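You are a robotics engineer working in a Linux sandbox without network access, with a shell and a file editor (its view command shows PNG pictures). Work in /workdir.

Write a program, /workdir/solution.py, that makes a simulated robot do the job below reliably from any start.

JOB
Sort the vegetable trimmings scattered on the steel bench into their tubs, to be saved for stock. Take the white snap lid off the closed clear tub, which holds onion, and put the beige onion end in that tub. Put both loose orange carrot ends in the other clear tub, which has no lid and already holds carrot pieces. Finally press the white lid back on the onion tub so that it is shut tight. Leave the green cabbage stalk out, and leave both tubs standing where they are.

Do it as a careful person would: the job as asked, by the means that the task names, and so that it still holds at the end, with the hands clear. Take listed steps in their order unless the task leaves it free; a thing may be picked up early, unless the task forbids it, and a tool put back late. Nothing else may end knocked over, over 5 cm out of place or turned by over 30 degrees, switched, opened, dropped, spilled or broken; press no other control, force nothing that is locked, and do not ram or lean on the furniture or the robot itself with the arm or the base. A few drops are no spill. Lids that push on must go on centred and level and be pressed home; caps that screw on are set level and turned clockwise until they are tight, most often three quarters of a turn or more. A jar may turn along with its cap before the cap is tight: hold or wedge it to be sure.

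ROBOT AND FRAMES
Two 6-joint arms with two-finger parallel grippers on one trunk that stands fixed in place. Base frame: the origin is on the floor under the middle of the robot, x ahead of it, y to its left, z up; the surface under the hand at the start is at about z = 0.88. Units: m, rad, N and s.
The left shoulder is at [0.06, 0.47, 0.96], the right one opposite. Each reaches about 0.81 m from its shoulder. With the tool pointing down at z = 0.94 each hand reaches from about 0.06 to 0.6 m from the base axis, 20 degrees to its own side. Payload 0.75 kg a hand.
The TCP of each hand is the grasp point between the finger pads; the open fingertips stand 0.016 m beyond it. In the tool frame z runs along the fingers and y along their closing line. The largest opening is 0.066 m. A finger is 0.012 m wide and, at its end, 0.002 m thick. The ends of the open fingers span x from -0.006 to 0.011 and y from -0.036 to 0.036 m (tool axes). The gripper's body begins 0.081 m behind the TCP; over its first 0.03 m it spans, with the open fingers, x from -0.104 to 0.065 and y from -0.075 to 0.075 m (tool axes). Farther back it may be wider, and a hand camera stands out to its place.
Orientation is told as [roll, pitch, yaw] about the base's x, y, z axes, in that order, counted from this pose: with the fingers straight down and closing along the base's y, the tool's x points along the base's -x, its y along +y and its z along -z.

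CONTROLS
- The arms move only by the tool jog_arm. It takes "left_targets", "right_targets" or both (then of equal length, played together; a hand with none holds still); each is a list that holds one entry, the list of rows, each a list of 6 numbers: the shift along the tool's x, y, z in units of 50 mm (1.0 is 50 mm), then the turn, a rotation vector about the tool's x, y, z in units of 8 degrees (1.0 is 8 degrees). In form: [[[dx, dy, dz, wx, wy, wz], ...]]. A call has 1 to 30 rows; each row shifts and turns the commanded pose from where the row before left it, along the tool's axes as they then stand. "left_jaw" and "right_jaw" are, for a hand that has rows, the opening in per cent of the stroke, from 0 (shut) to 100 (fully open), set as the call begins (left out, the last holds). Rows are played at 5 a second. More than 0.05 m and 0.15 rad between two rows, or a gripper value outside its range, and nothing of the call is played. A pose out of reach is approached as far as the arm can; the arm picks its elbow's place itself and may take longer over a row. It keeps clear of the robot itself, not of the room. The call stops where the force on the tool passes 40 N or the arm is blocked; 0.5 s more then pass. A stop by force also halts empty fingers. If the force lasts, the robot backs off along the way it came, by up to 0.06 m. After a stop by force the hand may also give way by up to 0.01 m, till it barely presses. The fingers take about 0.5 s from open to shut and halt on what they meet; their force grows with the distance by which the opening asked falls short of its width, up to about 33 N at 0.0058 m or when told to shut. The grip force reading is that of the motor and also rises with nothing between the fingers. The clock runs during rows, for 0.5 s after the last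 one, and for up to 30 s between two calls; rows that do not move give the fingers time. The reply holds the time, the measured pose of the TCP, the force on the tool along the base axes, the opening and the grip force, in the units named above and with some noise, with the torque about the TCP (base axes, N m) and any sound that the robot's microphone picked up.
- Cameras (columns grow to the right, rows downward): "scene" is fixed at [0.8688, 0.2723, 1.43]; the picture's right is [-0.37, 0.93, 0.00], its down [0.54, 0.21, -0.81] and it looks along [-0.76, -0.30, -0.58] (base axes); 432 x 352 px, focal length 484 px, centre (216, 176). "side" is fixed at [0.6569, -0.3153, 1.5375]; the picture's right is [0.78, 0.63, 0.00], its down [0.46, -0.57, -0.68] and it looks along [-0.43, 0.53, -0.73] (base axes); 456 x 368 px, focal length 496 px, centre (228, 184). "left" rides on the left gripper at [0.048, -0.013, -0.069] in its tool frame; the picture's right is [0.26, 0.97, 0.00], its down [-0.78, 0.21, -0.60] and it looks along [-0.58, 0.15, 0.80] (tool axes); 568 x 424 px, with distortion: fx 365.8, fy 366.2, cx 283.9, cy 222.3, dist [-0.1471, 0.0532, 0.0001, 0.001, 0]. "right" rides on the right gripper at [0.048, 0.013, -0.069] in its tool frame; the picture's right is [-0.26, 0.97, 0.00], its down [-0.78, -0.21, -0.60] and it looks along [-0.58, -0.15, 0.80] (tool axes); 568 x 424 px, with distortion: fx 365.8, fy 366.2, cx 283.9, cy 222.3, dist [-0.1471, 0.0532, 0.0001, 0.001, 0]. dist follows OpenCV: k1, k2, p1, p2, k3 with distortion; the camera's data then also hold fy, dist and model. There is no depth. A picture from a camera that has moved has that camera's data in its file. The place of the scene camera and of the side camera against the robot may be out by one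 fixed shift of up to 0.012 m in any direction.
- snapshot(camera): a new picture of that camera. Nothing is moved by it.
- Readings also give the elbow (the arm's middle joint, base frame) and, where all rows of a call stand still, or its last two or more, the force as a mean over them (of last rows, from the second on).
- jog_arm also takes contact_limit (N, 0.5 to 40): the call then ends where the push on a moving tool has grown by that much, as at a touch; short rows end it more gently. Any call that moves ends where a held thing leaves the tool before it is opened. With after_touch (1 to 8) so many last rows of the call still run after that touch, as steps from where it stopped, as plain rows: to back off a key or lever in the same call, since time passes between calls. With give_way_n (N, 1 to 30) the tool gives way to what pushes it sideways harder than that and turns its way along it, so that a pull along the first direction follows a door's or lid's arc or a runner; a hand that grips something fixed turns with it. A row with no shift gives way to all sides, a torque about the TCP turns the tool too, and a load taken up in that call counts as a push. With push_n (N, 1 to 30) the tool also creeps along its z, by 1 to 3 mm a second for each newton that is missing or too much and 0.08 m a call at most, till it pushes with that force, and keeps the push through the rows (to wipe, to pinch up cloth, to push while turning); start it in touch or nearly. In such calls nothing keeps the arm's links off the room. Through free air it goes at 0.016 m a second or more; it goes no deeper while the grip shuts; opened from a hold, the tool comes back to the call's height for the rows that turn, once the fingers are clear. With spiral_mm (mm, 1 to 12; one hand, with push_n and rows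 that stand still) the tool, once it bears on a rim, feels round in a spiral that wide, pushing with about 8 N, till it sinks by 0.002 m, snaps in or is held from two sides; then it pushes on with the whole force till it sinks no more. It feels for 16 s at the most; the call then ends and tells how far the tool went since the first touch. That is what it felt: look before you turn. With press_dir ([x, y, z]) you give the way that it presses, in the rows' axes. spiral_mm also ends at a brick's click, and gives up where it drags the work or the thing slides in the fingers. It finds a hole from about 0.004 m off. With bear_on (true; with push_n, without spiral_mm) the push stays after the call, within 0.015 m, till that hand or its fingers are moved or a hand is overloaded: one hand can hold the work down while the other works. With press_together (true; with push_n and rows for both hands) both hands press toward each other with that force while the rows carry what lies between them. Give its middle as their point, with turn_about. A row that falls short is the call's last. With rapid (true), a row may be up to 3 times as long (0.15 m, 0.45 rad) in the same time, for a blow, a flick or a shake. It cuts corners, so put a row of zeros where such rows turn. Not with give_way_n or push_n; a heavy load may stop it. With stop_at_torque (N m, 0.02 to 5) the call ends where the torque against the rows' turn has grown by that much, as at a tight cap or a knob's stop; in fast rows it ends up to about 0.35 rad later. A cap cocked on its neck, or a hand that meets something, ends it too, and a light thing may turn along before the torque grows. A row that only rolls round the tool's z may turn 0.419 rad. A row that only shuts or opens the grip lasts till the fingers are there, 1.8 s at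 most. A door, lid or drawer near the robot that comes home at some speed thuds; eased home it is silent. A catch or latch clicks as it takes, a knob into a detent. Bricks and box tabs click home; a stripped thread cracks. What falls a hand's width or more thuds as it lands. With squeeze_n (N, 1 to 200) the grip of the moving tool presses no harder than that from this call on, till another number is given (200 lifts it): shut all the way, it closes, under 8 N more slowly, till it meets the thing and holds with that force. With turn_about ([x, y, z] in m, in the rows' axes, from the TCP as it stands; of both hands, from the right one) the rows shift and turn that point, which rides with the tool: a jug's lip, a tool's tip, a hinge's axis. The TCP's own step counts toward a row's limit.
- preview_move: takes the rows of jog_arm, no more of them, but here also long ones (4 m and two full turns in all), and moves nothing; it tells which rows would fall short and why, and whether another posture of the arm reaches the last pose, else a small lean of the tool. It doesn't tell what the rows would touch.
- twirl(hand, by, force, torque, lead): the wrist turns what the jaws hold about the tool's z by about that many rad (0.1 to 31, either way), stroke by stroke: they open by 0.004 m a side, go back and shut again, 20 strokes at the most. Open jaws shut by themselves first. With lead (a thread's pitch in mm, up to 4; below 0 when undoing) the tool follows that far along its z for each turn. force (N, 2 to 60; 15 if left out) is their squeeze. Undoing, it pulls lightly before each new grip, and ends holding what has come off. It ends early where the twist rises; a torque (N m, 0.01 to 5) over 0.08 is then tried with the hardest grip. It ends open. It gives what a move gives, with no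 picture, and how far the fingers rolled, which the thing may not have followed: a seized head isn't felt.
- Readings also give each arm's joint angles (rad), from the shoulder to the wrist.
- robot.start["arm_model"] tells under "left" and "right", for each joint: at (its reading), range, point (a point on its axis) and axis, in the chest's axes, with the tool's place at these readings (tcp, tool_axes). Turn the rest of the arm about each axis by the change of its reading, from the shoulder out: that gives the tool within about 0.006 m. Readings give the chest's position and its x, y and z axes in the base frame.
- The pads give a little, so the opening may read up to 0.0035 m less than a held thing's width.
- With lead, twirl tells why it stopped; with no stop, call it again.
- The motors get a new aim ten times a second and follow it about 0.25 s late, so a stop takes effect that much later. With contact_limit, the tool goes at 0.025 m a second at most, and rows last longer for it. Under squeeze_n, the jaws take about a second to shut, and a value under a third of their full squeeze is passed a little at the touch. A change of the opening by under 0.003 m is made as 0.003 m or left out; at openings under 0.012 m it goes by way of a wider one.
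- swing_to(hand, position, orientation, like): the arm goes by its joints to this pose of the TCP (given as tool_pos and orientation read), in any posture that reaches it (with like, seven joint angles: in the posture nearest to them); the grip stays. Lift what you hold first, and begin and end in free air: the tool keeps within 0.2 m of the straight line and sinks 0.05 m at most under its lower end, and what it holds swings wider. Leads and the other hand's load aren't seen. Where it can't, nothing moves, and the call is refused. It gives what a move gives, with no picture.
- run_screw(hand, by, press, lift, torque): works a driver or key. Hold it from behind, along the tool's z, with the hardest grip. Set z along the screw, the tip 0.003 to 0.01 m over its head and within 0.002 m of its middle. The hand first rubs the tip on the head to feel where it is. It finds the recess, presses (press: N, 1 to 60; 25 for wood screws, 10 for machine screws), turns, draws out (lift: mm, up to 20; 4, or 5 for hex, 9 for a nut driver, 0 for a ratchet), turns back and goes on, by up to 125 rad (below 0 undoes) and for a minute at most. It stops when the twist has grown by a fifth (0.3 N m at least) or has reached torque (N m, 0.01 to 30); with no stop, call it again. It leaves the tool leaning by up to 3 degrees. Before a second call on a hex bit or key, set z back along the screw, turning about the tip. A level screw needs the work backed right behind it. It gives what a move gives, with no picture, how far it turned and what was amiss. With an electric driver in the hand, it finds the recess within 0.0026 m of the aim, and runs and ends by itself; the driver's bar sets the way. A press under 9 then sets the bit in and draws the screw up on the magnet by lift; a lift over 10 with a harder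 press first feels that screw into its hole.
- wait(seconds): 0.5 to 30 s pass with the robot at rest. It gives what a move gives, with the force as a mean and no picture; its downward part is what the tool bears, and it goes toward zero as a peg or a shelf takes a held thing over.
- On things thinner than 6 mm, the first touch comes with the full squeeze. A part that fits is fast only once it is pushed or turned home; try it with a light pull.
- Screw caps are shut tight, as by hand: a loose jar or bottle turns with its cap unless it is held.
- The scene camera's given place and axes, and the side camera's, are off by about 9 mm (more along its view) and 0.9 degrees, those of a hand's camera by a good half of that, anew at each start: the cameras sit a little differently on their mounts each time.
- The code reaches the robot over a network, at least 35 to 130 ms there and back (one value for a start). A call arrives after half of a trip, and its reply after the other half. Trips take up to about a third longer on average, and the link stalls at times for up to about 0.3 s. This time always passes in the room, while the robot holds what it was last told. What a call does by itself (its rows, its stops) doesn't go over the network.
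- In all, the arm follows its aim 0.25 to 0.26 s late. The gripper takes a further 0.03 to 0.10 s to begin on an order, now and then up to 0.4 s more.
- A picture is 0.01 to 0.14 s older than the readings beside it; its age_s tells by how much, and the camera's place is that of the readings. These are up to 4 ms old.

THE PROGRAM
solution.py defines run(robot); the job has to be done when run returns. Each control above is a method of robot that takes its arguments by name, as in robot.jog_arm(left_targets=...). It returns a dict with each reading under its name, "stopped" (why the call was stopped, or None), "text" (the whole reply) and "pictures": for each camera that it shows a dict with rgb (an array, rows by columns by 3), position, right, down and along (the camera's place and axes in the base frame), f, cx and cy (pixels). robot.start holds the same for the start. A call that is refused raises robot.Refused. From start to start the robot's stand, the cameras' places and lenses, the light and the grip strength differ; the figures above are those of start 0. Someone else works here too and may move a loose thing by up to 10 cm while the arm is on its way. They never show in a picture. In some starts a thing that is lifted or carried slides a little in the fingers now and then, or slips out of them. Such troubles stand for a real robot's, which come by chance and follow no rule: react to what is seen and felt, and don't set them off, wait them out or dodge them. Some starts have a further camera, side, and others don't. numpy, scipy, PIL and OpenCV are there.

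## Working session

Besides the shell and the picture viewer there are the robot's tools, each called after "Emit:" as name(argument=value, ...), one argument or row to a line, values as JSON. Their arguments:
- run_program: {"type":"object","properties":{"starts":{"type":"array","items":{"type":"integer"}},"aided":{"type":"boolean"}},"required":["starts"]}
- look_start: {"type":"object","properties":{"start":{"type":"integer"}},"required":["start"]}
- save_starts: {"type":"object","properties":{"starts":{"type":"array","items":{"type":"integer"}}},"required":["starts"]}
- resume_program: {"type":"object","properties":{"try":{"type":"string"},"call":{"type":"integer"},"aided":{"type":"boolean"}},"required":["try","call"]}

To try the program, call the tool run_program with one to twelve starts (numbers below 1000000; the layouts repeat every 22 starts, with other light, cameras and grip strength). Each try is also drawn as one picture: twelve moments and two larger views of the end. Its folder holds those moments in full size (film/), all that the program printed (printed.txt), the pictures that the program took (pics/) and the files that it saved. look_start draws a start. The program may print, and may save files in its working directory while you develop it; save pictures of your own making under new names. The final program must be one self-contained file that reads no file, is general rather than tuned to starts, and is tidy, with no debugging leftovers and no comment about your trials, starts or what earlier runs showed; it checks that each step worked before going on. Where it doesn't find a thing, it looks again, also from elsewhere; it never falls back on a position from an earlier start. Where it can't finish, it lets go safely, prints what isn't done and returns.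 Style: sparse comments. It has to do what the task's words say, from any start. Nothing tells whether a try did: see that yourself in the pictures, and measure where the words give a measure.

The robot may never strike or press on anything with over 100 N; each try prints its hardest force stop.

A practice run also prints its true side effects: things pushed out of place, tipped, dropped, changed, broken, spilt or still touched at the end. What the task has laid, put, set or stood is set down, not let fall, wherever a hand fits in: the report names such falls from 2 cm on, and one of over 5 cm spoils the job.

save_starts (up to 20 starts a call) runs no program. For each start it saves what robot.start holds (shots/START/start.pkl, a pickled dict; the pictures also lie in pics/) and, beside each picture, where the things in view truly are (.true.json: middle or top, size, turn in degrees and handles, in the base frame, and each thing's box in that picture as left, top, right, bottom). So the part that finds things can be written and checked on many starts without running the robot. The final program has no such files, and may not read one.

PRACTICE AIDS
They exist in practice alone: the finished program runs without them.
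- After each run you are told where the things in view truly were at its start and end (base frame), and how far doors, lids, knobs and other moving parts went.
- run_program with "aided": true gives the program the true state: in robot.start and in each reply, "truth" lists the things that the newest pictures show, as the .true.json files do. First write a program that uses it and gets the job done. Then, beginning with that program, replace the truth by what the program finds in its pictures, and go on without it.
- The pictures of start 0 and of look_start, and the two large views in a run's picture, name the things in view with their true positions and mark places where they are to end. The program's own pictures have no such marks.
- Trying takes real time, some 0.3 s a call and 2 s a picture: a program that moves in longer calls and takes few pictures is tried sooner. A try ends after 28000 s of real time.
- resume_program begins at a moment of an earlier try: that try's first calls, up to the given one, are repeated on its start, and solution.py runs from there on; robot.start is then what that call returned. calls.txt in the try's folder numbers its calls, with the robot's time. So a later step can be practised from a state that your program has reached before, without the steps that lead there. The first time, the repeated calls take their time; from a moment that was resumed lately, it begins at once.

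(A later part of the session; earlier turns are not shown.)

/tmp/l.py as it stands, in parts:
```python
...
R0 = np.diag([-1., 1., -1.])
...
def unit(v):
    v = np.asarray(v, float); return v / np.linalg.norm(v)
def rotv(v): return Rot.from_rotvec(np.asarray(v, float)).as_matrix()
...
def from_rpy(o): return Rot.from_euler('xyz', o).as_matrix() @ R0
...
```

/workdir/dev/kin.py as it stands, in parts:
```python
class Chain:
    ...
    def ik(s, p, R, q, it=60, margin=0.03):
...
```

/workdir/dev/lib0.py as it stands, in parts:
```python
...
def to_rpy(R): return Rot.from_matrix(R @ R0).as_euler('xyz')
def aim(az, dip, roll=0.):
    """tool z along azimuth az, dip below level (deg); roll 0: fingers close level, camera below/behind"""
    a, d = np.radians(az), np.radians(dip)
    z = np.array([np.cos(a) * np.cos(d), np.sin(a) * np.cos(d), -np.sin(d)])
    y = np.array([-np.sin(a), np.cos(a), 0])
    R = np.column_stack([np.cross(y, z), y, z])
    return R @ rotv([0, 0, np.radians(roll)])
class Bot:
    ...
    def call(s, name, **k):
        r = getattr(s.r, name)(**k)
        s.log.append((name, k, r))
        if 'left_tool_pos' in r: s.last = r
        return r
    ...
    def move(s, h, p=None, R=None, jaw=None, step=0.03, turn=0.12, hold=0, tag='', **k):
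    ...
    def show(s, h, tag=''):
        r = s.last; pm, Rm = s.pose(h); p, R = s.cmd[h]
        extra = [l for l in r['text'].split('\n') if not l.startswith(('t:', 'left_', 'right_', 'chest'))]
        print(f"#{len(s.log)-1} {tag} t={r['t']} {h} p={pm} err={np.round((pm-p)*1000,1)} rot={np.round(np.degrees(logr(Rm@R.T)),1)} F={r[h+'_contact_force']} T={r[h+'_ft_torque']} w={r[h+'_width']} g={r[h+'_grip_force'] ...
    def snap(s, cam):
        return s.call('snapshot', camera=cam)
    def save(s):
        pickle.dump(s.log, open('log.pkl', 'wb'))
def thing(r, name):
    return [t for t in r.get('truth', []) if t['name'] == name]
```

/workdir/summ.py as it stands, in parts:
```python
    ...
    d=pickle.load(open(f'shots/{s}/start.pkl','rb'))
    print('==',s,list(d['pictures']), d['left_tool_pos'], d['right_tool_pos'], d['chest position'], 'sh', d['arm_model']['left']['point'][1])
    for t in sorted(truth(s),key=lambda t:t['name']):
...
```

View /tmp/v.png

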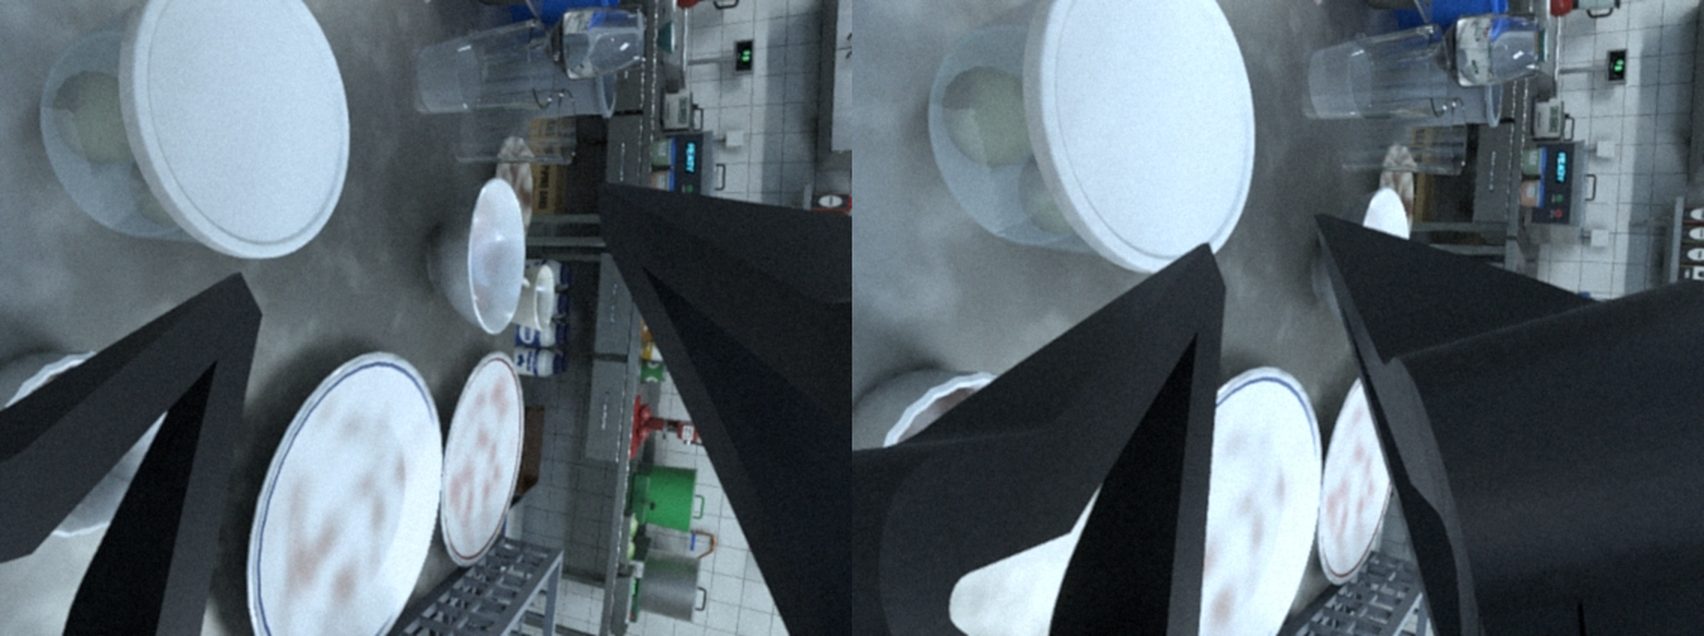

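```bash
cd /workdir/dev && cat > cam.py <<'E'
class Cam:
    def __init__(s, pic):
        s.rgb = pic['rgb']; s.p = np.array(pic['position'], float)
        u, _, v = np.linalg.svd(np.column_stack([pic['right'], pic['down'], pic['along']])); s.R = u @ v
        s.K = np.array([[pic['f'], 0, pic['cx']], [0, pic.get('fy', pic['f']), pic['cy']], [0, 0, 1.]])
        s.dist = np.array(pic.get('dist', np.zeros(5)), float)
    def project(s, P):
        c = (np.asarray(P, float) - s.p) @ s.R
        x, y = c[..., 0] / c[..., 2], c[..., 1] / c[..., 2]
        k1, k2, p1, p2, k3 = s.dist; r2 = x * x + y * y
        g = 1 + r2 * (k1 + r2 * (k2 + r2 * k3))
        xd = x * g + 2 * p1 * x * y + p2 * (r2 + 2 * x * x); yd = y * g + p1 * (r2 + 2 * y * y) + 2 * p2 * x * y
        return np.stack([s.K[0, 0] * xd + s.K[0, 2], s.K[1, 1] * yd + s.K[1, 2]], -1)
    def rays(s, uv):
        uv = np.asarray(uv, float)
        n = cv2.undistortPointsIter(uv.reshape(-1, 1, 2), s.K, s.dist, None, None, (3, 30, 1e-7)).reshape(-1, 2)
        d = np.c_[n, np.ones(len(n))] @ s.R.T
        return (d / np.linalg.norm(d, axis=1, keepdims=True)).reshape(uv.shape[:-1] + (3,))
    def on_plane(s, uv, z):
        d = s.rays(uv); return s.p + d * ((z - s.p[2]) / d[..., 2])[..., None]
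E
cat lib0.py kin.py cam.py > /tmp/l.py; cd /tmp; python3 - <<'E'
from l import *
import json
for s in range(14):
    d=pickle.load(open(f'/workdir/shots/{s}/start.pkl','rb'))
    for h in ('left',):
        c=Cam(d['pictures'][h]); T=json.load(open(f'/workdir/shots/{s}/pics/000_{h}.true.json'))['things']
        Rt=from_rpy(d[h+'_orientation']); 
        out=[]
        for t in T:
            if 'box' in t and t['name'] in('onion end','carrot end','cabbage stalk'):
                b=t['box']; uv=np.array([b[0]+b[2],b[1]+b[3]])/2
                out.append(np.round((c.on_plane(uv,t['centre'][2])-t['centre'])[:2]*1000))
        print(s,h,Rt.T@(c.p-d[h+'_tool_pos']),Rt.T@c.R[:,2],round(c.K[0,0]),*out)
E
```

```text
0 left [ 0.0485 -0.0128 -0.0693] [-0.5769  0.1514  0.8027] 366 [-9. -4.] [-16.  -1.] [-19.   8.] [-29.  -7.]
1 left [ 0.0475 -0.0137 -0.0695] [-0.5765  0.1539  0.8024] 366 [-3.  6.] [-5.  4.] [-11.   2.] [ -6. -11.]
2 left [ 0.0487 -0.0129 -0.0697] [-0.5765  0.1539  0.8024] 366 [  1. -10.] [-11. -24.] [ -7. -19.]
3 left [ 0.047  -0.0127 -0.0695] [-0.5768  0.1516  0.8027] 366 [12. 16.] [ 7. 15.] [ 6. 25.] [-4. 12.]
4 left [ 0.0478 -0.0135 -0.0694] [-0.5769  0.1533  0.8023] 366 [-11.   1.] [-7.  1.] [-13.  -8.] [ 5. -9.]
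5 left [ 0.0487 -0.0133 -0.0693] [-0.5769  0.1536  0.8022] 366 [-7.  2.] [-15.   3.] [-20.   1.] [-19. -12.]
6 left [ 0.0472 -0.0135 -0.0694] [-0.5762  0.152   0.803 ] 366 [ 14. -20.] [ 15. -20.] [ 19. -28.] [ 15. -24.]
7 left [ 0.0473 -0.0135 -0.0696] [-0.5759  0.1506  0.8035] 366 [-12. -18.] [-10. -18.] [-15. -25.] [ -1. -35.]
8 left [ 0.0465 -0.0125 -0.0694] [-0.5774  0.1529  0.802 ] 366 [ 3. -1.] [-0.  1.] [-1. -5.] [ 5. -4.]
9 left [ 0.0482 -0.0133 -0.0695] [-0.577   0.152   0.8024] 366 [ -4. -21.] [ -5. -17.] [ -4. -12.] [ -4. -24.]
10 left [ 0.0471 -0.0126 -0.0694] [-0.5776  0.1531  0.8018] 366 [ 2. 11.] [-4.  9.] [-8. 18.] [3. 4.]
11 left [ 0.0472 -0.0128 -0.0694] [-0.576   0.1527  0.8031] 366 [ 3. 21.] [-2. 20.] [-6. 25.] [-13.  15.]
12 left [ 0.0479 -0.0118 -0.0696] [-0.576   0.1542  0.8028] 366 [ -2. -14.] [ -6. -12.] [ -4. -12.] [-13. -16.]
13 left [ 0.0482 -0.0132 -0.0695] [-0.5763  0.1523  0.8029] 366 [  3. -14.] [  4. -12.] [  5. -19.] [  9. -19.]
```

```bash
cd /tmp; python3 - <<'E'
from l import *
rows=[]
for s in (0,6):
    d=pickle.load(open(f'/workdir/shots/{s}/start.pkl','rb'))
    ims=[]
    for h in ('left','right'):
        c=Cam(d['pictures'][h]); Rt=from_rpy(d[h+'_orientation']); p=np.array(d[h+'_tool_pos'])
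        im=(255*(c.rgb/255.)**0.55).astype(np.uint8)
        big=cv2.resize(im,None,fx=2,fy=2,interpolation=cv2.INTER_CUBIC)
        for x in(-.006,0,.006,.011):
            for y in(-.033,.033):
                uv=c.project(p+Rt@[x,y,.016]); cv2.circle(big,tuple(int(v) for v in uv*2),3,(255,0,0),-1)
        ims.append(big[140:620,120:1016])
    rows.append(np.hstack(ims))
cv2.imwrite('/tmp/v.png',np.vstack(rows)[...,::-1])
E
```

```text
(no output)
```

View /tmp/v.png

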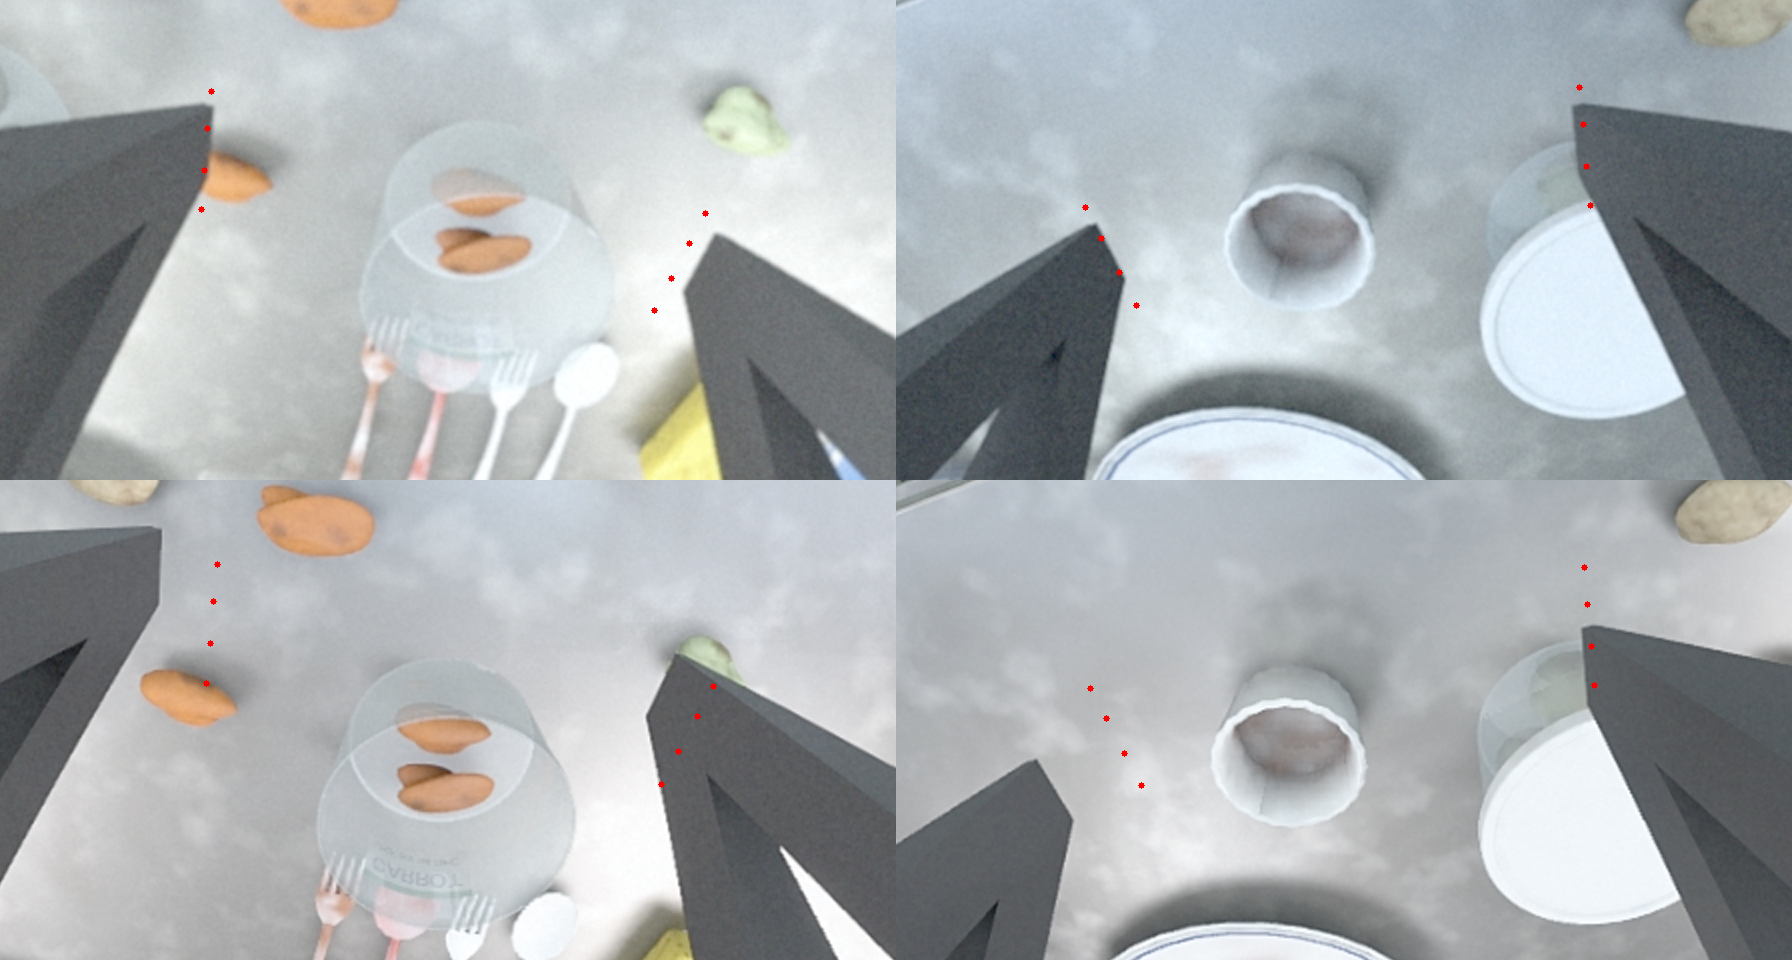

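```bash
cd /workdir/dev && cat >> kin.py <<'E'
def chains(st): return {h: Chain(st['arm_model'][h], np.array(st['chest position'])) for h in ('left', 'right')}
def swing(b, h, p, R, seed, tag='swing'):
    C = chains(b.r.start if 'arm_model' in b.r.start else b.st)[h]
    q, e = C.ik(np.asarray(p, float), R, seed)
    like = np.zeros(7); like[C.k] = q
    r = b.call('swing_to', hand=h, position=list(p), orientation=list(to_rpy(R)), like=list(like))
    b.cmd[h] = (np.asarray(p, float), R); b.show(h, tag); print('   q', q, e, r[h + '_joint angles'])
def dirv(az): return np.array([np.cos(np.radians(az)), np.sin(np.radians(az)), 0])
E
cat > e2.py <<'E'
def run(robot):
    b = Bot(robot)
    c = np.array(thing(robot.start, 'food tub lid')[0]['centre'])
    for j in (60, 30, 100):
        b.call('jog_arm', left_targets=[[[0.] * 6] * 3], right_targets=[[[0.] * 6] * 3], left_jaw=j, right_jaw=j)
        b.snap('left'); b.snap('right')
    b.move('left', [0.3, 0.3, 1.15])
    az = 38; d = dirv(az)
    swing(b, 'right', c - d * 0.14 + [0, 0, 0.11], aim(az, 12, 90), [.9, 0, 2, 0, -.6, 1.57])
    b.snap('right')
    b.move('right', c - d * 0.12 + [0, 0, 0.05], aim(az, 5, 90))
    b.snap('right')
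    b.move('right', c - d * 0.11 + [0, 0, 0.015], aim(az, 0, 90), jaw=50)
    b.snap('right')
    b.move('right', c - d * 0.095 + [0, 0, 0.005], aim(az, 0, 90), jaw=50)
    b.snap('right'); b.snap('scene'); b.snap('side')
    b.save()
E
cat lib0.py kin.py cam.py e2.py > ../solution.py
```

```text
(no output)
```

Emit:
run_program(
  starts=[0],
  aided=true,
)

```text
start 0: the program ran to its end; ended at 13 s after 20 calls; force stops 0; side effects: none; picture: runs/004_start0/film.png
truly, at the start (base frame, m): food tub middle [0.45, -0.02, 0.921], turned 90.0 degrees; onion end middle [0.349, 0.059, 0.89], turned 90.0 degrees; carrot end middle [0.352, 0.153, 0.889], turned 91.0 degrees; food tub middle [0.45, 0.24, 0.921], turned 90.0 degrees; carrot end middle [0.455, 0.11, 0.888], turned 91.0 degrees; food tub lid middle [0.45, -0.02, 0.961], turned 90.0 degrees; old carrot piece middle [0.437, 0.238, 0.892], turned 101.0 degrees; ramekin middle [0.41, -0.16, 0.9], turned 90.0 degrees; peeled onion half middle [0.424, -0.02, 0.895], turned 90.0 degrees; old carrot piece middle [0.469, 0.246, 0.893], turned 101.0 degrees; cabbage stalk middle [0.371, 0.36, 0.89], turned 90.0 degrees; peeled onion half middle [0.463, -0.043, 0.895], turned 90.0 degrees; peeled onion half middle [0.463, 0.002, 0.895], turned 90.0 degrees; table spoon middle [0.623, 0.25, 0.885], turned -179.0 degrees; fork middle [0.627, 0.205, 0.885], turned 178.0 degrees; table spoon middle [0.621, 0.34, 0.885], turned -177.0 degrees
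truly, at the end (base frame, m): food tub middle [0.45, -0.02, 0.921], turned 90.0 degrees; onion end middle [0.349, 0.059, 0.89], turned 90.0 degrees; carrot end middle [0.352, 0.153, 0.889], turned 91.0 degrees; food tub middle [0.45, 0.24, 0.921], turned 90.0 degrees; carrot end middle [0.455, 0.11, 0.888], turned 91.0 degrees; food tub lid middle [0.45, -0.02, 0.961], turned 90.0 degrees; peeled onion half middle [0.424, -0.02, 0.895], turned 90.0 degrees; ramekin middle [0.41, -0.16, 0.9], turned 90.0 degrees; peeled onion half middle [0.463, -0.043, 0.895], turned 90.0 degrees; peeled onion half middle [0.463, 0.002, 0.895], turned 90.0 degrees; cabbage stalk middle [0.371, 0.36, 0.89], turned 90.0 degrees; old carrot piece middle [0.437, 0.238, 0.892], turned 101.0 degrees; old carrot piece middle [0.469, 0.246, 0.893], turned 101.0 degrees; dinner plate middle [0.65, -0.26, 0.892], turned 90.0 degrees; fork middle [0.627, 0.205, 0.885], turned 178.0 degrees; table spoon middle [0.621, 0.34, 0.885], turned -177.0 degrees
#10  t=6.4 left p=[0.3021 0.2943 1.1483] err=[ 2.1 -5.7 -1.7] rot=[ 0.3  0.6 -0.1] F=[12.6, -10.2, 12.3] T=[0.25, 0.34, 0.04] w=0.0657 g=0.0 stop=None ["left joints allow a turn about the tool's z of: [3.665, -2.443]"]
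#11 swing t=10.0 right p=[ 0.3412 -0.1025  1.0569] err=[  1.5   3.7 -14.1] rot=[-1.4  1.   0.3] F=[9.8, 11.9, -1.8] T=[-0.17, 0.24, 0.37] w=0.0653 g=0.0 stop=None 
   q [ 1.0943 -0.1438  2.2497  0.9787 -0.5141  0.7523] 2.9043459930066215e-08 [1.091, -0.113, 0.0, 2.248, 0.969, -0.506, 0.761]
#13  t=11.3 right p=[ 0.3553 -0.0932  1.0099] err=[-0.1  0.7 -1.1] rot=[-0.1  0.5  0.2] F=[0.6, 2.9, 7.0] T=[-0.18, 0.33, 0.08] w=0.0653 g=0.1 stop=None ["right joints allow a turn about the tool's z of: [1.745, -4.189]"]
#15  t=12.3 right p=[ 0.3615 -0.0881  0.9722] err=[-1.8 -0.4 -3.8] rot=[-0.8  0.7  0.1] F=[-2.9, -3.1, 5.9] T=[-0.25, 0.36, 0.0] w=0.0333 g=0.0 stop=None ["right joints allow a turn about the tool's z of: [1.571, -4.363]"]
#17  t=13.1 right p=[ 0.3712 -0.0819  0.9583] err=[-3.9 -3.4 -7.7] rot=[-1.2  0.9  0.2] F=[-6.8, -9.6, 6.1] T=[-0.28, 0.39, 0.01] w=0.0333 g=0.1 stop=None ["right joints allow a turn about the tool's z of: [1.571, -4.363]"]
```

```bash
cd /workdir; cat > dev/mont.py <<'E'
import sys, glob, os
from PIL import Image, ImageDraw
run=sorted(glob.glob(f'/workdir/runs/{sys.argv[1]}*'))[-1]
cols=int(sys.argv[2]); sc=float(sys.argv[3]); sel=sys.argv[4:]
fs=sorted(glob.glob(run+'/pics/*.png'))
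if sel and sel[0].startswith('>'): fs=[f for f in fs if int(os.path.basename(f)[:3])>int(sel[0][1:])]; sel=sel[1:]
if sel and sel[0].startswith('<'): fs=[f for f in fs if int(os.path.basename(f)[:3])<int(sel[0][1:])]; sel=sel[1:]
if sel and sel[0].startswith('-'): fs=fs[int(sel[0]):]; sel=sel[1:]
if sel: fs=[f for f in fs if any(s in os.path.basename(f) for s in sel)]
W,H=int(568*sc),int(424*sc)
M=Image.new('RGB',(W*cols,H*((len(fs)+cols-1)//cols)))
for k,f in enumerate(fs):
    im=Image.open(f).convert('RGB'); r=min(W/im.width,H/im.height); im=im.resize((int(im.width*r),int(im.height*r)),Image.LANCZOS)
    ImageDraw.Draw(im).text((3,3),os.path.basename(f)[:-4],fill=(255,255,0)); M.paste(im,(k%cols*W,k//cols*H))
M.save('/tmp/v.png'); print(run,len(fs))
E
python3 dev/mont.py 004 3 1 -6
```

```text
/workdir/runs/004_start0 6
```

View /tmp/v.png

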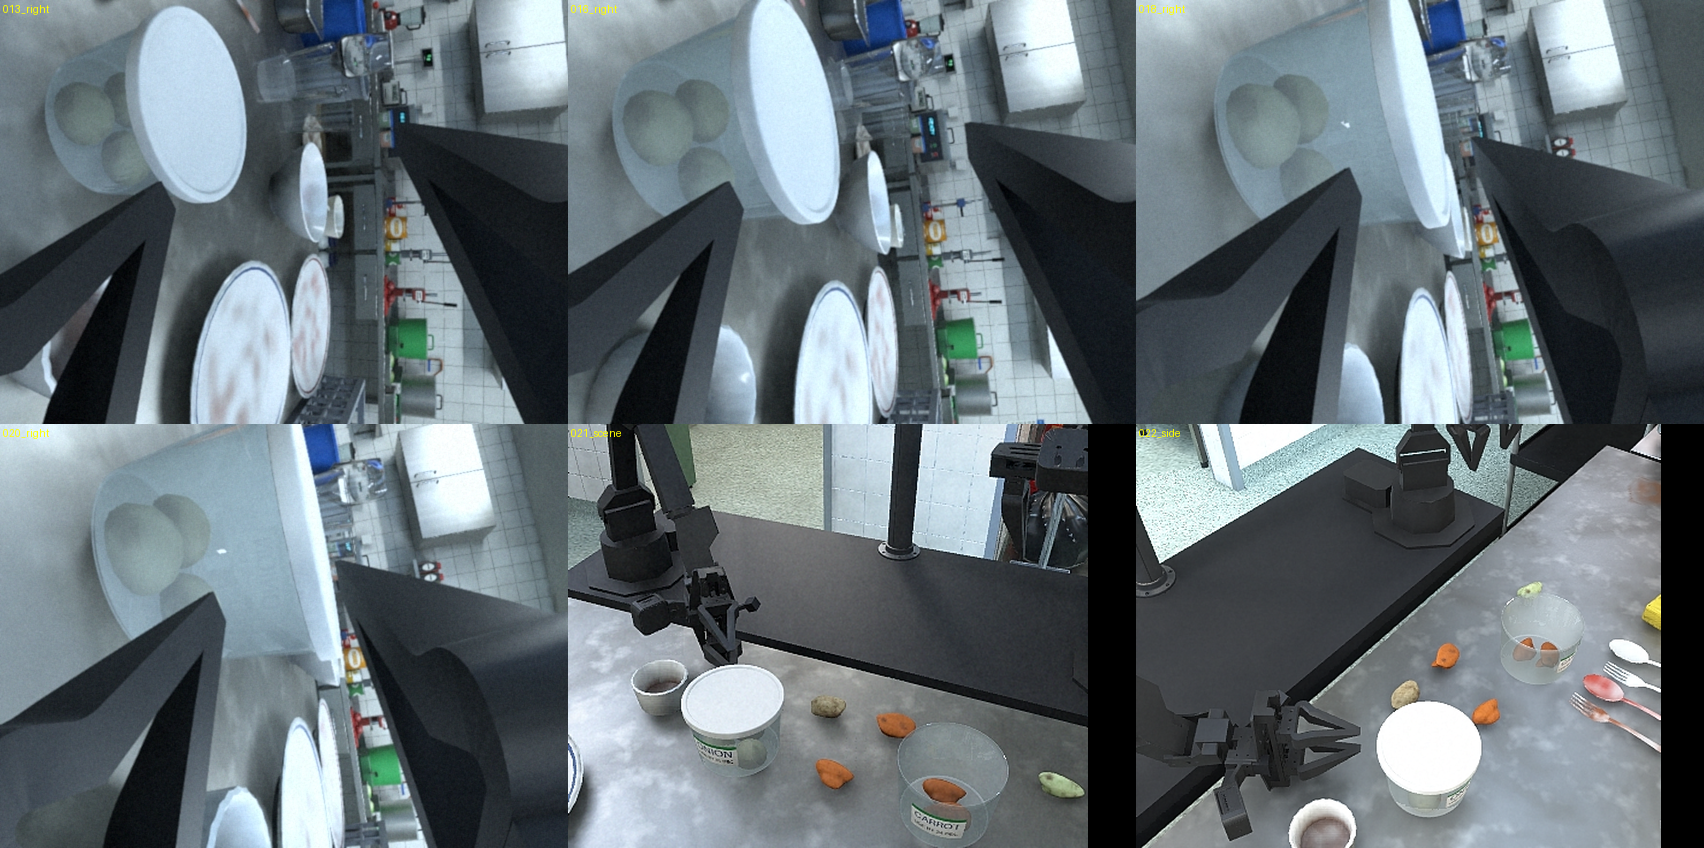

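```bash
cd /workdir/dev; cat > edges.py <<'E'
def sample(img, uv):
    uv = np.asarray(uv, np.float32)
    m = uv.reshape(-1, uv.shape[-2], 2) if uv.ndim > 1 else uv.reshape(1, 1, 2)
    v = cv2.remap(img, m[..., 0], m[..., 1], cv2.INTER_LINEAR, borderMode=cv2.BORDER_REPLICATE)
    return v.reshape(uv.shape[:-1] + img.shape[2:])
def grey(rgb, blur=0.8):
    return cv2.GaussianBlur(rgb.astype(np.float32).mean(2), (0, 0), blur)
def find_edges(img, uv, n, reach, sign):
    """strongest step along n (sign +1: brighter outward); returns points and strengths"""
    t = np.arange(-reach - 1, reach + 1.01, 0.5)
    v = sample(img, uv[:, None] + t[None, :, None] * n[:, None])
    g = v[:, 4:] - v[:, :-4]
    g = np.abs(g) if sign == 0 else sign * g
    t = t[2:-2]
    i = np.clip(np.argmax(g * (1 - 0.4 * (t / reach) ** 2), 1), 1, len(t) - 2); k = np.arange(len(uv))
    a, b, c = g[k, i - 1], g[k, i], g[k, i + 1]
    d = np.clip(0.5 * (a - c) / np.minimum(a - 2 * b + c, -1e-6), -1, 1)
    return uv + (t[i] + 0.5 * d)[:, None] * n, b
E
cat lib0.py kin.py cam.py edges.py > /tmp/l.py; cd /tmp; cat > fing.py <<'E'
from l import *
data=[]
def add(key,h,pic,rd):
    c=Cam(pic); Rt=from_rpy(rd[h+'_orientation']); p=np.array(rd[h+'_tool_pos'])
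    sg=-1 if h=='left' else 1
    # express in tool frame with the nominal mount
    c.p=np.array([.048,sg*.013,-.0695]); c.R=Rt.T@c.R
    data.append((key,h,c,rd[h+'_width']))
for s in range(40):
    d=pickle.load(open(f'/workdir/shots/{s}/start.pkl','rb'))
    for h in('left','right'):
        if h=='right' and d['right_tool_pos'][1]<-.3: continue
        add((s,h),h,d['pictures'][h],d)
L=pickle.load(open('/workdir/runs/004_start0/log.pkl','rb'))
for n,k,r in L[1:10]:
    if n=='jog_arm': last=r
    else: add((0,k['camera']),k['camera'],r['pictures'][k['camera']],last)
def model(g,w):
    xa,xb,k1,k2,k3=g[:5]
    P=[];D=[];O=[]
    for s in(-1,1):
        y=s*w/2
        A=np.array([xa,y,.016]);B=np.array([xb,y,.016])
        C=A+.025*np.array([-k1,0,-1])
        for a,b,n,lo in((A,B,8,.15),(A,C,12,.08)):
            t=np.linspace(lo,.85,n)[:,None]; P+=list(a+(b-a)*t); D+=[unit(b-a)]*n; O+=[np.array([.002,y+s*.002,.006])]*n
        B2=B+[0,s*g[5],0]; E=B2+.022*np.array([k2,s*k3,-1])
        t=np.linspace(.1,.9,12)[:,None]; P+=list(B2+(E-B2)*t); D+=[unit(E-B2)]*12; O+=[np.array([.002,y+s*.002,.006])]*12
    return np.array(P),np.array(D),np.array(O)
def proj(c,x,P):
    return c.project((P-c.p-x[:3])@rotv(x[3:6])+c.p)
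def normals(c,x,P,D,O):
    uv=proj(c,x,P); t=proj(c,x,P+D*1e-4)-uv; n=np.c_[-t[:,1],t[:,0]]; n/=np.linalg.norm(n,axis=1,keepdims=True)
    n*=np.sign(((uv-proj(c,x,O))*n).sum(1))[:,None]
    return uv,n
g=np.array([-.0035,.0075,.2,.2,.4,.0015])
keys=sorted(set(d[0] for d in data)); X={k:np.zeros(6) for k in keys}
imgs=[np.log(grey(d[2].rgb)+8) for d in data]
import itertools
G=np.array(list(itertools.product(*[np.arange(-.012,.0121,.0015)]*3)))
for (key,h,c,w),im in zip(data,imgs):
    if w<.06: continue
    P,D,O=model(g,w); uv,n=normals(c,np.zeros(6),P,D,O)
    U=c.project(P[None]-G[:,None])
    sc=np.clip(sample(im,U+4*n)-sample(im,U-4*n),-.5,.8).mean(1)
    X[key][:3]=G[np.argmax(sc)]
from scipy.sparse import lil_matrix
for it,reach in enumerate((10,6,4,3)):
    obs=[]
    for (key,h,c,w),im in zip(data,imgs):
        P,D,O=model(g,w); uv,n=normals(c,X[key],P,D,O); e,s=find_edges(np.exp(im),uv,n,reach,1); obs.append((e,n,s>8))
    def res(v):
        out=[];Xv=v[6:].reshape(-1,6); M={}
        for (key,h,c,w),(e,n,ok) in zip(data,obs):
            if w not in M: M[w]=model(v[:6],w)[0]
            out.append(((proj(c,Xv[keys.index(key)],M[w])-e)*n).sum(1)*ok)
        return np.r_[np.concatenate(out),(Xv/np.r_[[.01]*3,[.015]*3]).ravel()]
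    v=np.r_[g,np.concatenate([X[k] for k in keys])]
    S=lil_matrix((len(data)*64+len(keys)*6,len(v)))
    for i,d in enumerate(data):
        j=keys.index(d[0]); S[i*64:i*64+64,:6]=1; S[i*64:i*64+64,6+6*j:12+6*j]=1
    for j in range(len(keys)*6): S[len(data)*64+j,6+j]=1
    r=least_squares(res,v,jac_sparsity=S,loss='soft_l1',x_scale=np.r_[.001,.001,.05,.05,.05,.001,np.tile([.001]*3+[.01]*3,len(keys))],max_nfev=25)
    g=r.x[:6]; X={k:x for k,x in zip(keys,r.x[6:].reshape(-1,6))}
    print(g,np.median(np.abs(r.fun[:len(data)*64])),np.percentile(np.abs(r.fun[:len(data)*64]),90))
A=np.array(list(X.values())); print(A.mean(0),A.std(0)); print(X[0,'left'],X[0,'right'])
for h in('left','right'): print(h,np.mean([x for k,x in X.items() if k[1]==h],0))
ims=[]
for i in (0,1,8,9,-6,-3):
    key,h,c,w=data[i]; big=cv2.resize((255*(c.rgb/255.)**0.55).astype(np.uint8),None,fx=1.5,fy=1.5)
    for u in proj(c,X[key],model(g,w)[0]): cv2.circle(big,tuple(int(round(v)) for v in (u+.5)*1.5-.5),1,(255,0,0),-1)
    ims.append(big[90:480,60:800])
cv2.imwrite('/tmp/v.png',np.vstack([np.hstack(ims[i:i+2]) for i in(0,2,4)])[...,::-1])
E
time python3 fing.py
```

```text
[-0.0024  0.0078  0.1683  0.2528  0.273   0.0006] 0.12969695422515717 0.43452454012733804
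[-0.0024  0.0078  0.1684  0.2462  0.2925  0.0009] 0.11694025257198046 0.3810894803278307
[-0.0023  0.0078  0.1686  0.2471  0.2889  0.001 ] 0.11336236728837805 0.390189350120349
[-0.0023  0.0079  0.1685  0.2467  0.2898  0.001 ] 0.11055440642522452 0.39755236386845755
[-0.0002  0.0008 -0.0015  0.0044 -0.0008  0.0014] [0.0031 0.0035 0.0053 0.0274 0.0068 0.0111]
[-0.0028  0.0015  0.0019  0.0259  0.0095  0.0002] [-0.0012 -0.0011 -0.0032 -0.0217  0.0117 -0.0031]
left [-0.0003  0.003  -0.0013  0.0252 -0.0008  0.0088]
right [-0.0002 -0.0025 -0.0018 -0.0276 -0.0008 -0.0101]
real	0m9.616s
user	0m9.217s
sys	0m0.435s
```

View /tmp/v.png

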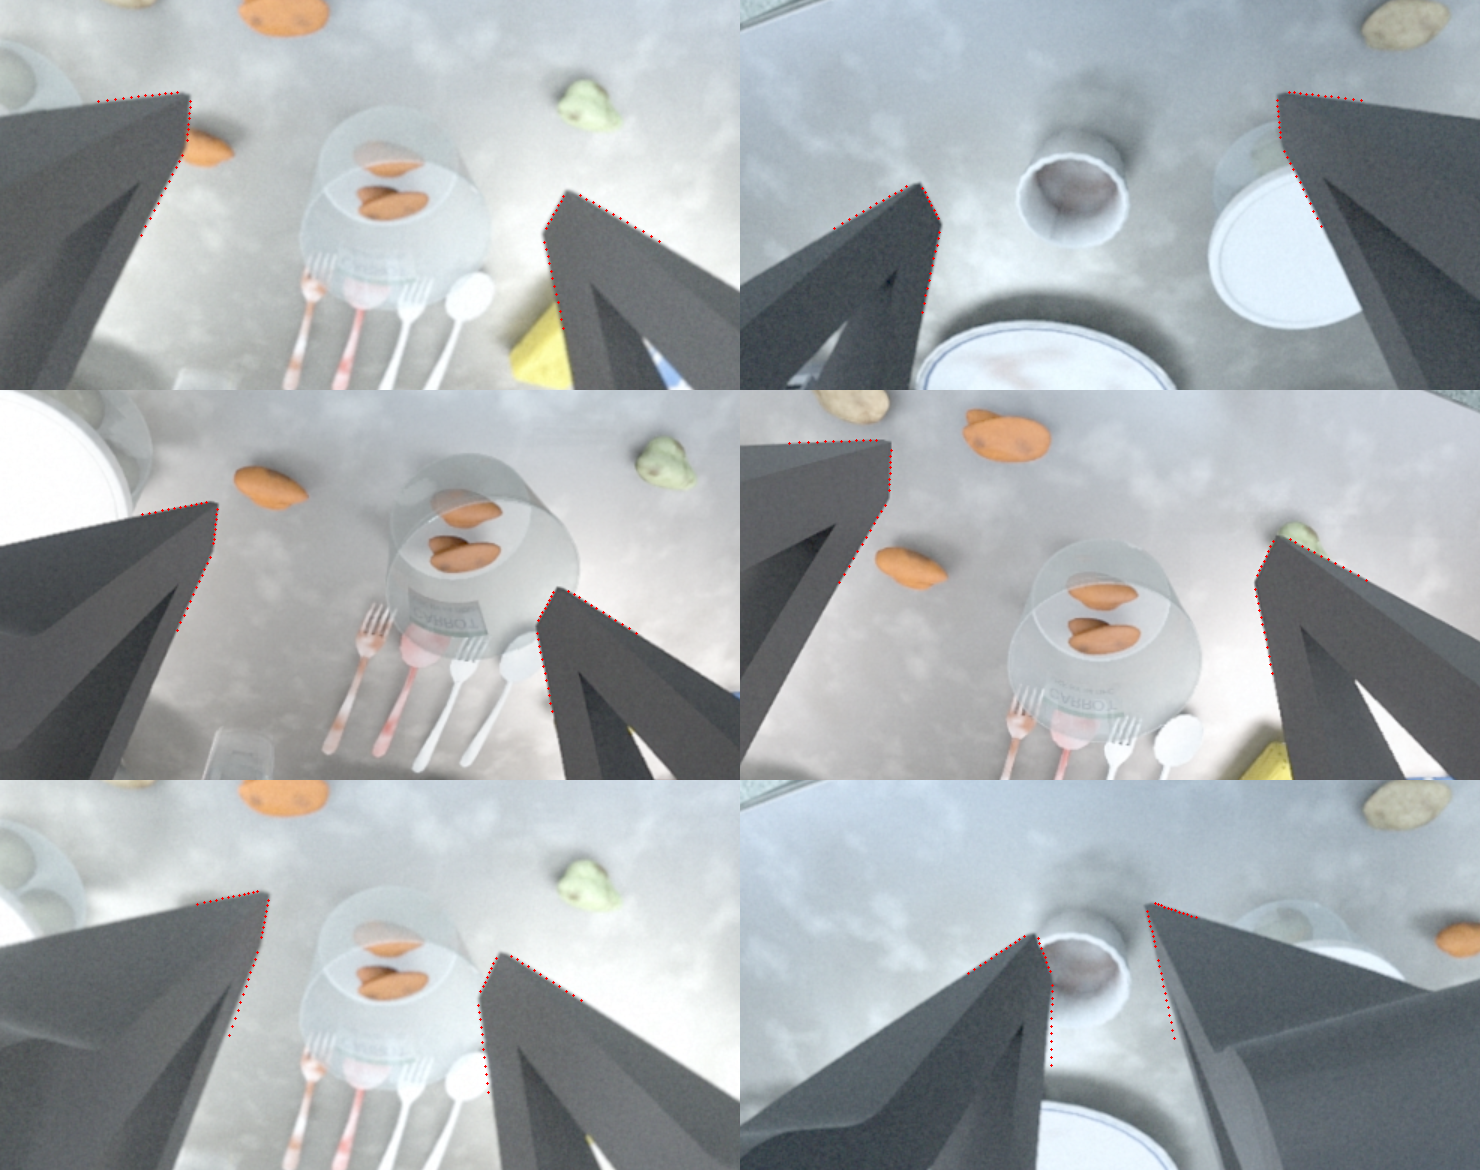

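```bash
cd /tmp; python3 - <<'E'
s=open('fing.py').read()
s=s.replace("y=s*w/2\n","y=s*(w/2+g[7])\n").replace("np.array([-k1,0,-1])","np.array([-k1,s*g[6],-1])").replace("B=np.array([xb,y,.016])","B=np.array([xb,y,.016+g[8]])")
s=s.replace("g=np.array([-.0035,.0075,.2,.2,.4,.0015])","g=np.array([-.0023,.0079,.17,.25,.33,.001,.04,0,0])")
s=s.replace("v[6:]","v[9:]").replace("v[:6]","v[:9]").replace(":6]=1; S[i*64:i*64+64,6+6*j:12+6*j]",":9]=1; S[i*64:i*64+64,9+6*j:15+6*j]").replace("j,6+j]","j,9+j]").replace(".05,.001,np.tile",".05,.001,.05,.001,.001,np.tile").replace("r.x[:6]","r.x[:9]").replace("r.x[6:]","r.x[9:]").replace("(10,6,4,3)","(10,8,6,4,3,3)").replace("max_nfev=25","max_nfev=60")
open('fing.py','w').write(s)
E
time python3 fing.py
```

```text
[-0.0016  0.0083  0.3191  0.2126  0.4033  0.0017  0.0828 -0.0001 -0.    ] 0.10049735420865247 0.26818539950217113
[-0.0017  0.0081  0.3427  0.2095  0.4093  0.002   0.09   -0.0001 -0.0001] 0.08955875732077845 0.26918968920009184
[-0.0017  0.0082  0.3428  0.2091  0.4106  0.0019  0.0901 -0.0001 -0.0001] 0.08109702840005291 0.2806484122199943
[-0.0017  0.0082  0.3421  0.2092  0.41    0.0019  0.0898 -0.     -0.0001] 0.07903456172049536 0.28718622589662596
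[-0.0017  0.0082  0.3424  0.2091  0.4105  0.0019  0.09   -0.0001 -0.0001] 0.07908494470356776 0.29305896937670145
[-0.0017  0.0082  0.3429  0.2091  0.4103  0.002   0.0902 -0.0001 -0.0001] 0.07956370435357565 0.2921485966643385
[-0.      0.0002 -0.0008 -0.0006 -0.0001 -0.0007] [0.0034 0.0031 0.0053 0.0047 0.0046 0.0047]
[-0.0022 -0.0012  0.0027  0.0001  0.0066 -0.0085] [-0.0004  0.0017 -0.0024  0.0044  0.0075  0.0057]
left [-0.0001 -0.     -0.0006 -0.0005  0.     -0.0018]
right [-0.      0.0007 -0.001  -0.0006 -0.0002  0.0011]
real	0m14.697s
user	0m14.169s
sys	0m0.292s
```

```bash
cd /workdir/dev; cat > eye.py <<'E'
def finger_outline(w):
    P, D, O = [], [], []
    for s in (-1, 1):
        A, B = np.array([-.0017, s * w / 2, .016]), np.array([.0082, s * w / 2, .016])
        B2 = B + [0, s * .002, 0]
        for a, b, n in ((A, B, 8), (A, A + .025 * np.array([-.343, s * .09, -1]), 12), (B2, B2 + .022 * np.array([.209, s * .41, -1]), 12)):
            P += list(a + (b - a) * np.linspace(.12, .87, n)[:, None]); D += [unit(b - a)] * n
            O += [[.002, s * (w / 2 + .002), .006]] * n
    return np.array(P), np.array(D), np.array(O)
def image_normals(cam, P, D, inside):
    uv = cam.project(P); t = cam.project(P + D * 1e-4) - uv
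    n = np.c_[-t[:, 1], t[:, 0]]; n /= np.linalg.norm(n, axis=1, keepdims=True) + 1e-12
    return uv, n * np.where(((uv - cam.project(inside)) * n).sum(1) < 0, -1, 1)[:, None]
import copy, itertools
def moved(cam, p, R):
    c = copy.copy(cam); c.p, c.R = p, R; return c
class Eye:
    def __init__(s, h, pic, rd):
        c = Cam(pic); Rt = from_rpy(rd[h + '_orientation'])
        s.p0, s.R0 = Rt.T @ (c.p - rd[h + '_tool_pos']), Rt.T @ c.R
        P, D, O = finger_outline(rd[h + '_width'])
        g = grey(c.rgb); lg = np.log(g + 8)
        at = lambda x: moved(c, s.p0 + x[:3], rotv(x[3:]) @ s.R0)
        x = np.zeros(6); n = image_normals(at(x), P, D, O)[1]
        G = np.array(list(itertools.product(*[np.arange(-.0135, .0136, .0015)] * 3)))
        U = at(x).project(P[None] - G[:, None])
        x[:3] = G[np.argmax(np.clip(sample(lg, U + 4 * n) - sample(lg, U - 4 * n), -.5, .8).mean(1))]
        for reach in (8, 4, 3):
            uv, n = image_normals(at(x), P, D, O); e, k = find_edges(g, uv, n, reach, 1)
            f = lambda x: np.r_[((at(x).project(P) - e) * n).sum(1) * (k > 8) / .3, x / np.r_[[.006] * 3, [.005] * 3]]
            r = least_squares(f, x, loss='soft_l1', x_scale=.005); x = r.x
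        s.good = np.mean((np.abs(r.fun[:len(P)]) < 3) & (k > 8)); s.x = x
        s.p, s.R = at(x).p, at(x).R
    def view(s, pic):
        c = Cam(pic); Rt = c.R @ s.R0.T; pt = c.p - Rt @ s.p0
        c = moved(c, pt + Rt @ s.p, Rt @ s.R); c.tool = (pt, Rt)
        return c
def finger_mask(cam, w):
    pt, Rt = cam.tool; m = np.zeros(cam.rgb.shape[:2], np.uint8)
    for s in (-1, 1):
        for L0, L1 in ((0, .025), (.025, .05), (.05, .062)):
            P = [[x, s * (w / 2 + y), .017 - L] for L in (L0, L1) for x, y in ((-.003 - .35 * L, .09 * L - .001), (.009 + .25 * L, .09 * L - .001), (.009 + .25 * L, .003 + .45 * L), (-.003 - .35 * L, .003 + .45 * L))]
            P = pt + np.array(P) @ Rt.T
            c = (P - cam.p) @ cam.R; ok = np.hypot(c[:, 0], c[:, 1]) < 2.5 * c[:, 2]
            if ok.sum() > 2: cv2.fillConvexPoly(m, cv2.convexHull(np.clip(cam.project(P[ok]), -3000, 3000).astype(np.int32)), 1)
    return m
def ring_outline(cam, c, N, rings, n=90):
    """silhouette samples of a solid of revolution: rings = [(r, h, which)], which: 'far', 'near' or 'all'"""
    a = np.linspace(0, 2 * np.pi, n, endpoint=False)
    E = np.c_[np.cos(a), np.sin(a), 0 * a]; T = np.c_[-np.sin(a), np.cos(a), 0 * a]
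    eye = (cam.p - c) @ N; P, D, O = [], [], []
    for r, h, which in rings:
        facing = (E @ eye - r) / np.linalg.norm(eye)
        if which == 'auto': which = 'far' if (eye[2] > h) == (h > 0) else 'near'
        k = facing > .03 if which == 'near' else facing < -.03 if which == 'far' else facing < 9
        P += list(E[k] * r + [0, 0, h]); D += list(T[k])
    return np.array(P), np.array(D)
def fit_lid(cam, c, tilt, mask=None, tilt_sd=.1, reaches=(12, 6, 3, 2), rings=((.0605, .005, 'auto'), (.061, -.005, 'auto')), extra=None):
    g = grey(cam.rgb); x = np.r_[c, tilt]; x0 = x.copy(); H, W = g.shape
    for reach in reaches:
        N = rotv([x[3], x[4], 0]); P, D = ring_outline(cam, x[:3], N, rings)
        uv, n = image_normals(cam, x[:3] + P @ N.T, D @ N.T, x[None, :3])
        e, k = find_edges(g, uv, n, reach, -1)
        ok = (k > 6) & (e[:, 0] > 3) & (e[:, 1] > 3) & (e[:, 0] < W - 4) & (e[:, 1] < H - 4)
        if mask is not None: ok &= sample(mask, e) == 0
        f = lambda x: np.r_[((cam.project(x[:3] + P[ok] @ rotv([x[3], x[4], 0]).T) - e[ok]) * n[ok]).sum(1) / .5, (x - x0) / np.r_[[.03] * 3, [tilt_sd] * 2]]
        r = least_squares(f, x, loss='cauchy', f_scale=max(1, reach / 2), x_scale=[.001] * 3 + [.02] * 2); x = r.x
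    return x, np.abs(r.fun[:-5]) / 2, e[ok]
E
cat lib0.py kin.py cam.py edges.py eye.py > /tmp/l.py; cd /tmp; cat > t1.py <<'E'
from l import *
L=pickle.load(open('/workdir/runs/004_start0/log.pkl','rb'))
st=L[0][2]; E={h:Eye(h,st['pictures'][h],st) for h in('left','right')}; print([(e.x,e.good) for e in E.values()])
ims=[]; off=np.zeros(3); tilt=[0,0]
for n,k,r in L[10:]:
    if 'right_width' in r: last=r
    if n=='snapshot' and k['camera']=='right':
        c=E['right'].view(r['pictures']['right']); m=finger_mask(c,last['right_width'])
        x,res,e=fit_lid(c,np.array([.45,-.02,.961])+off,tilt,m,reaches=(20,12,6,3,2)); off=x[:3]-[.45,-.02,.961]; tilt=x[3:]
        print(off*1000,np.degrees(x[3:]),len(res),np.median(res),(res<1).mean())
        im=cv2.resize(np.where(m[...,None]>0,c.rgb+np.uint8([0,40,0])*(c.rgb<200),c.rgb),None,fx=2,fy=2,interpolation=cv2.INTER_CUBIC)
        N=rotv([*x[3:],0])
        for col,rings in(((255,0,0),((.0605,.005,'auto'),(.061,-.005,'auto'))),((0,0,255),((.046,-.081,'near'),(.0565,-.005,'near')))):
            P,_=ring_outline(c,x[:3],N,rings)
            for u in c.project(x[:3]+P@N.T): cv2.circle(im,tuple(int(round(v)) for v in u*2+.5),1,col,-1)
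        ims.append(im[:560,40:840])
cv2.imwrite('/tmp/v.png',np.vstack([np.hstack(ims[i:i+2]) for i in(0,2)])[...,::-1])
E
python3 t1.py
```

```text
[(array([-0.0023, -0.0014,  0.0024, -0.0009,  0.0041, -0.0084]), np.float64(1.0)), (array([ 0.    ,  0.0014, -0.0023,  0.0031,  0.0041,  0.0047]), np.float64(1.0))]
[ 8.5085 -6.9238  0.5479] [1.1118 0.1862] 76 0.10503293252219106 0.9868421052631579
[ 9.5922 -7.0217  3.0836] [ 1.5951 -0.1255] 70 0.11198956664089851 0.9857142857142858
[11.607  -8.064   4.7218] [ 1.5603 -0.3903] 65 0.1826329859530941 0.9384615384615385
[11.4734 -8.9696  5.1182] [ 1.3992 -0.3325] 71 0.15132990559284043 0.9859154929577465
```

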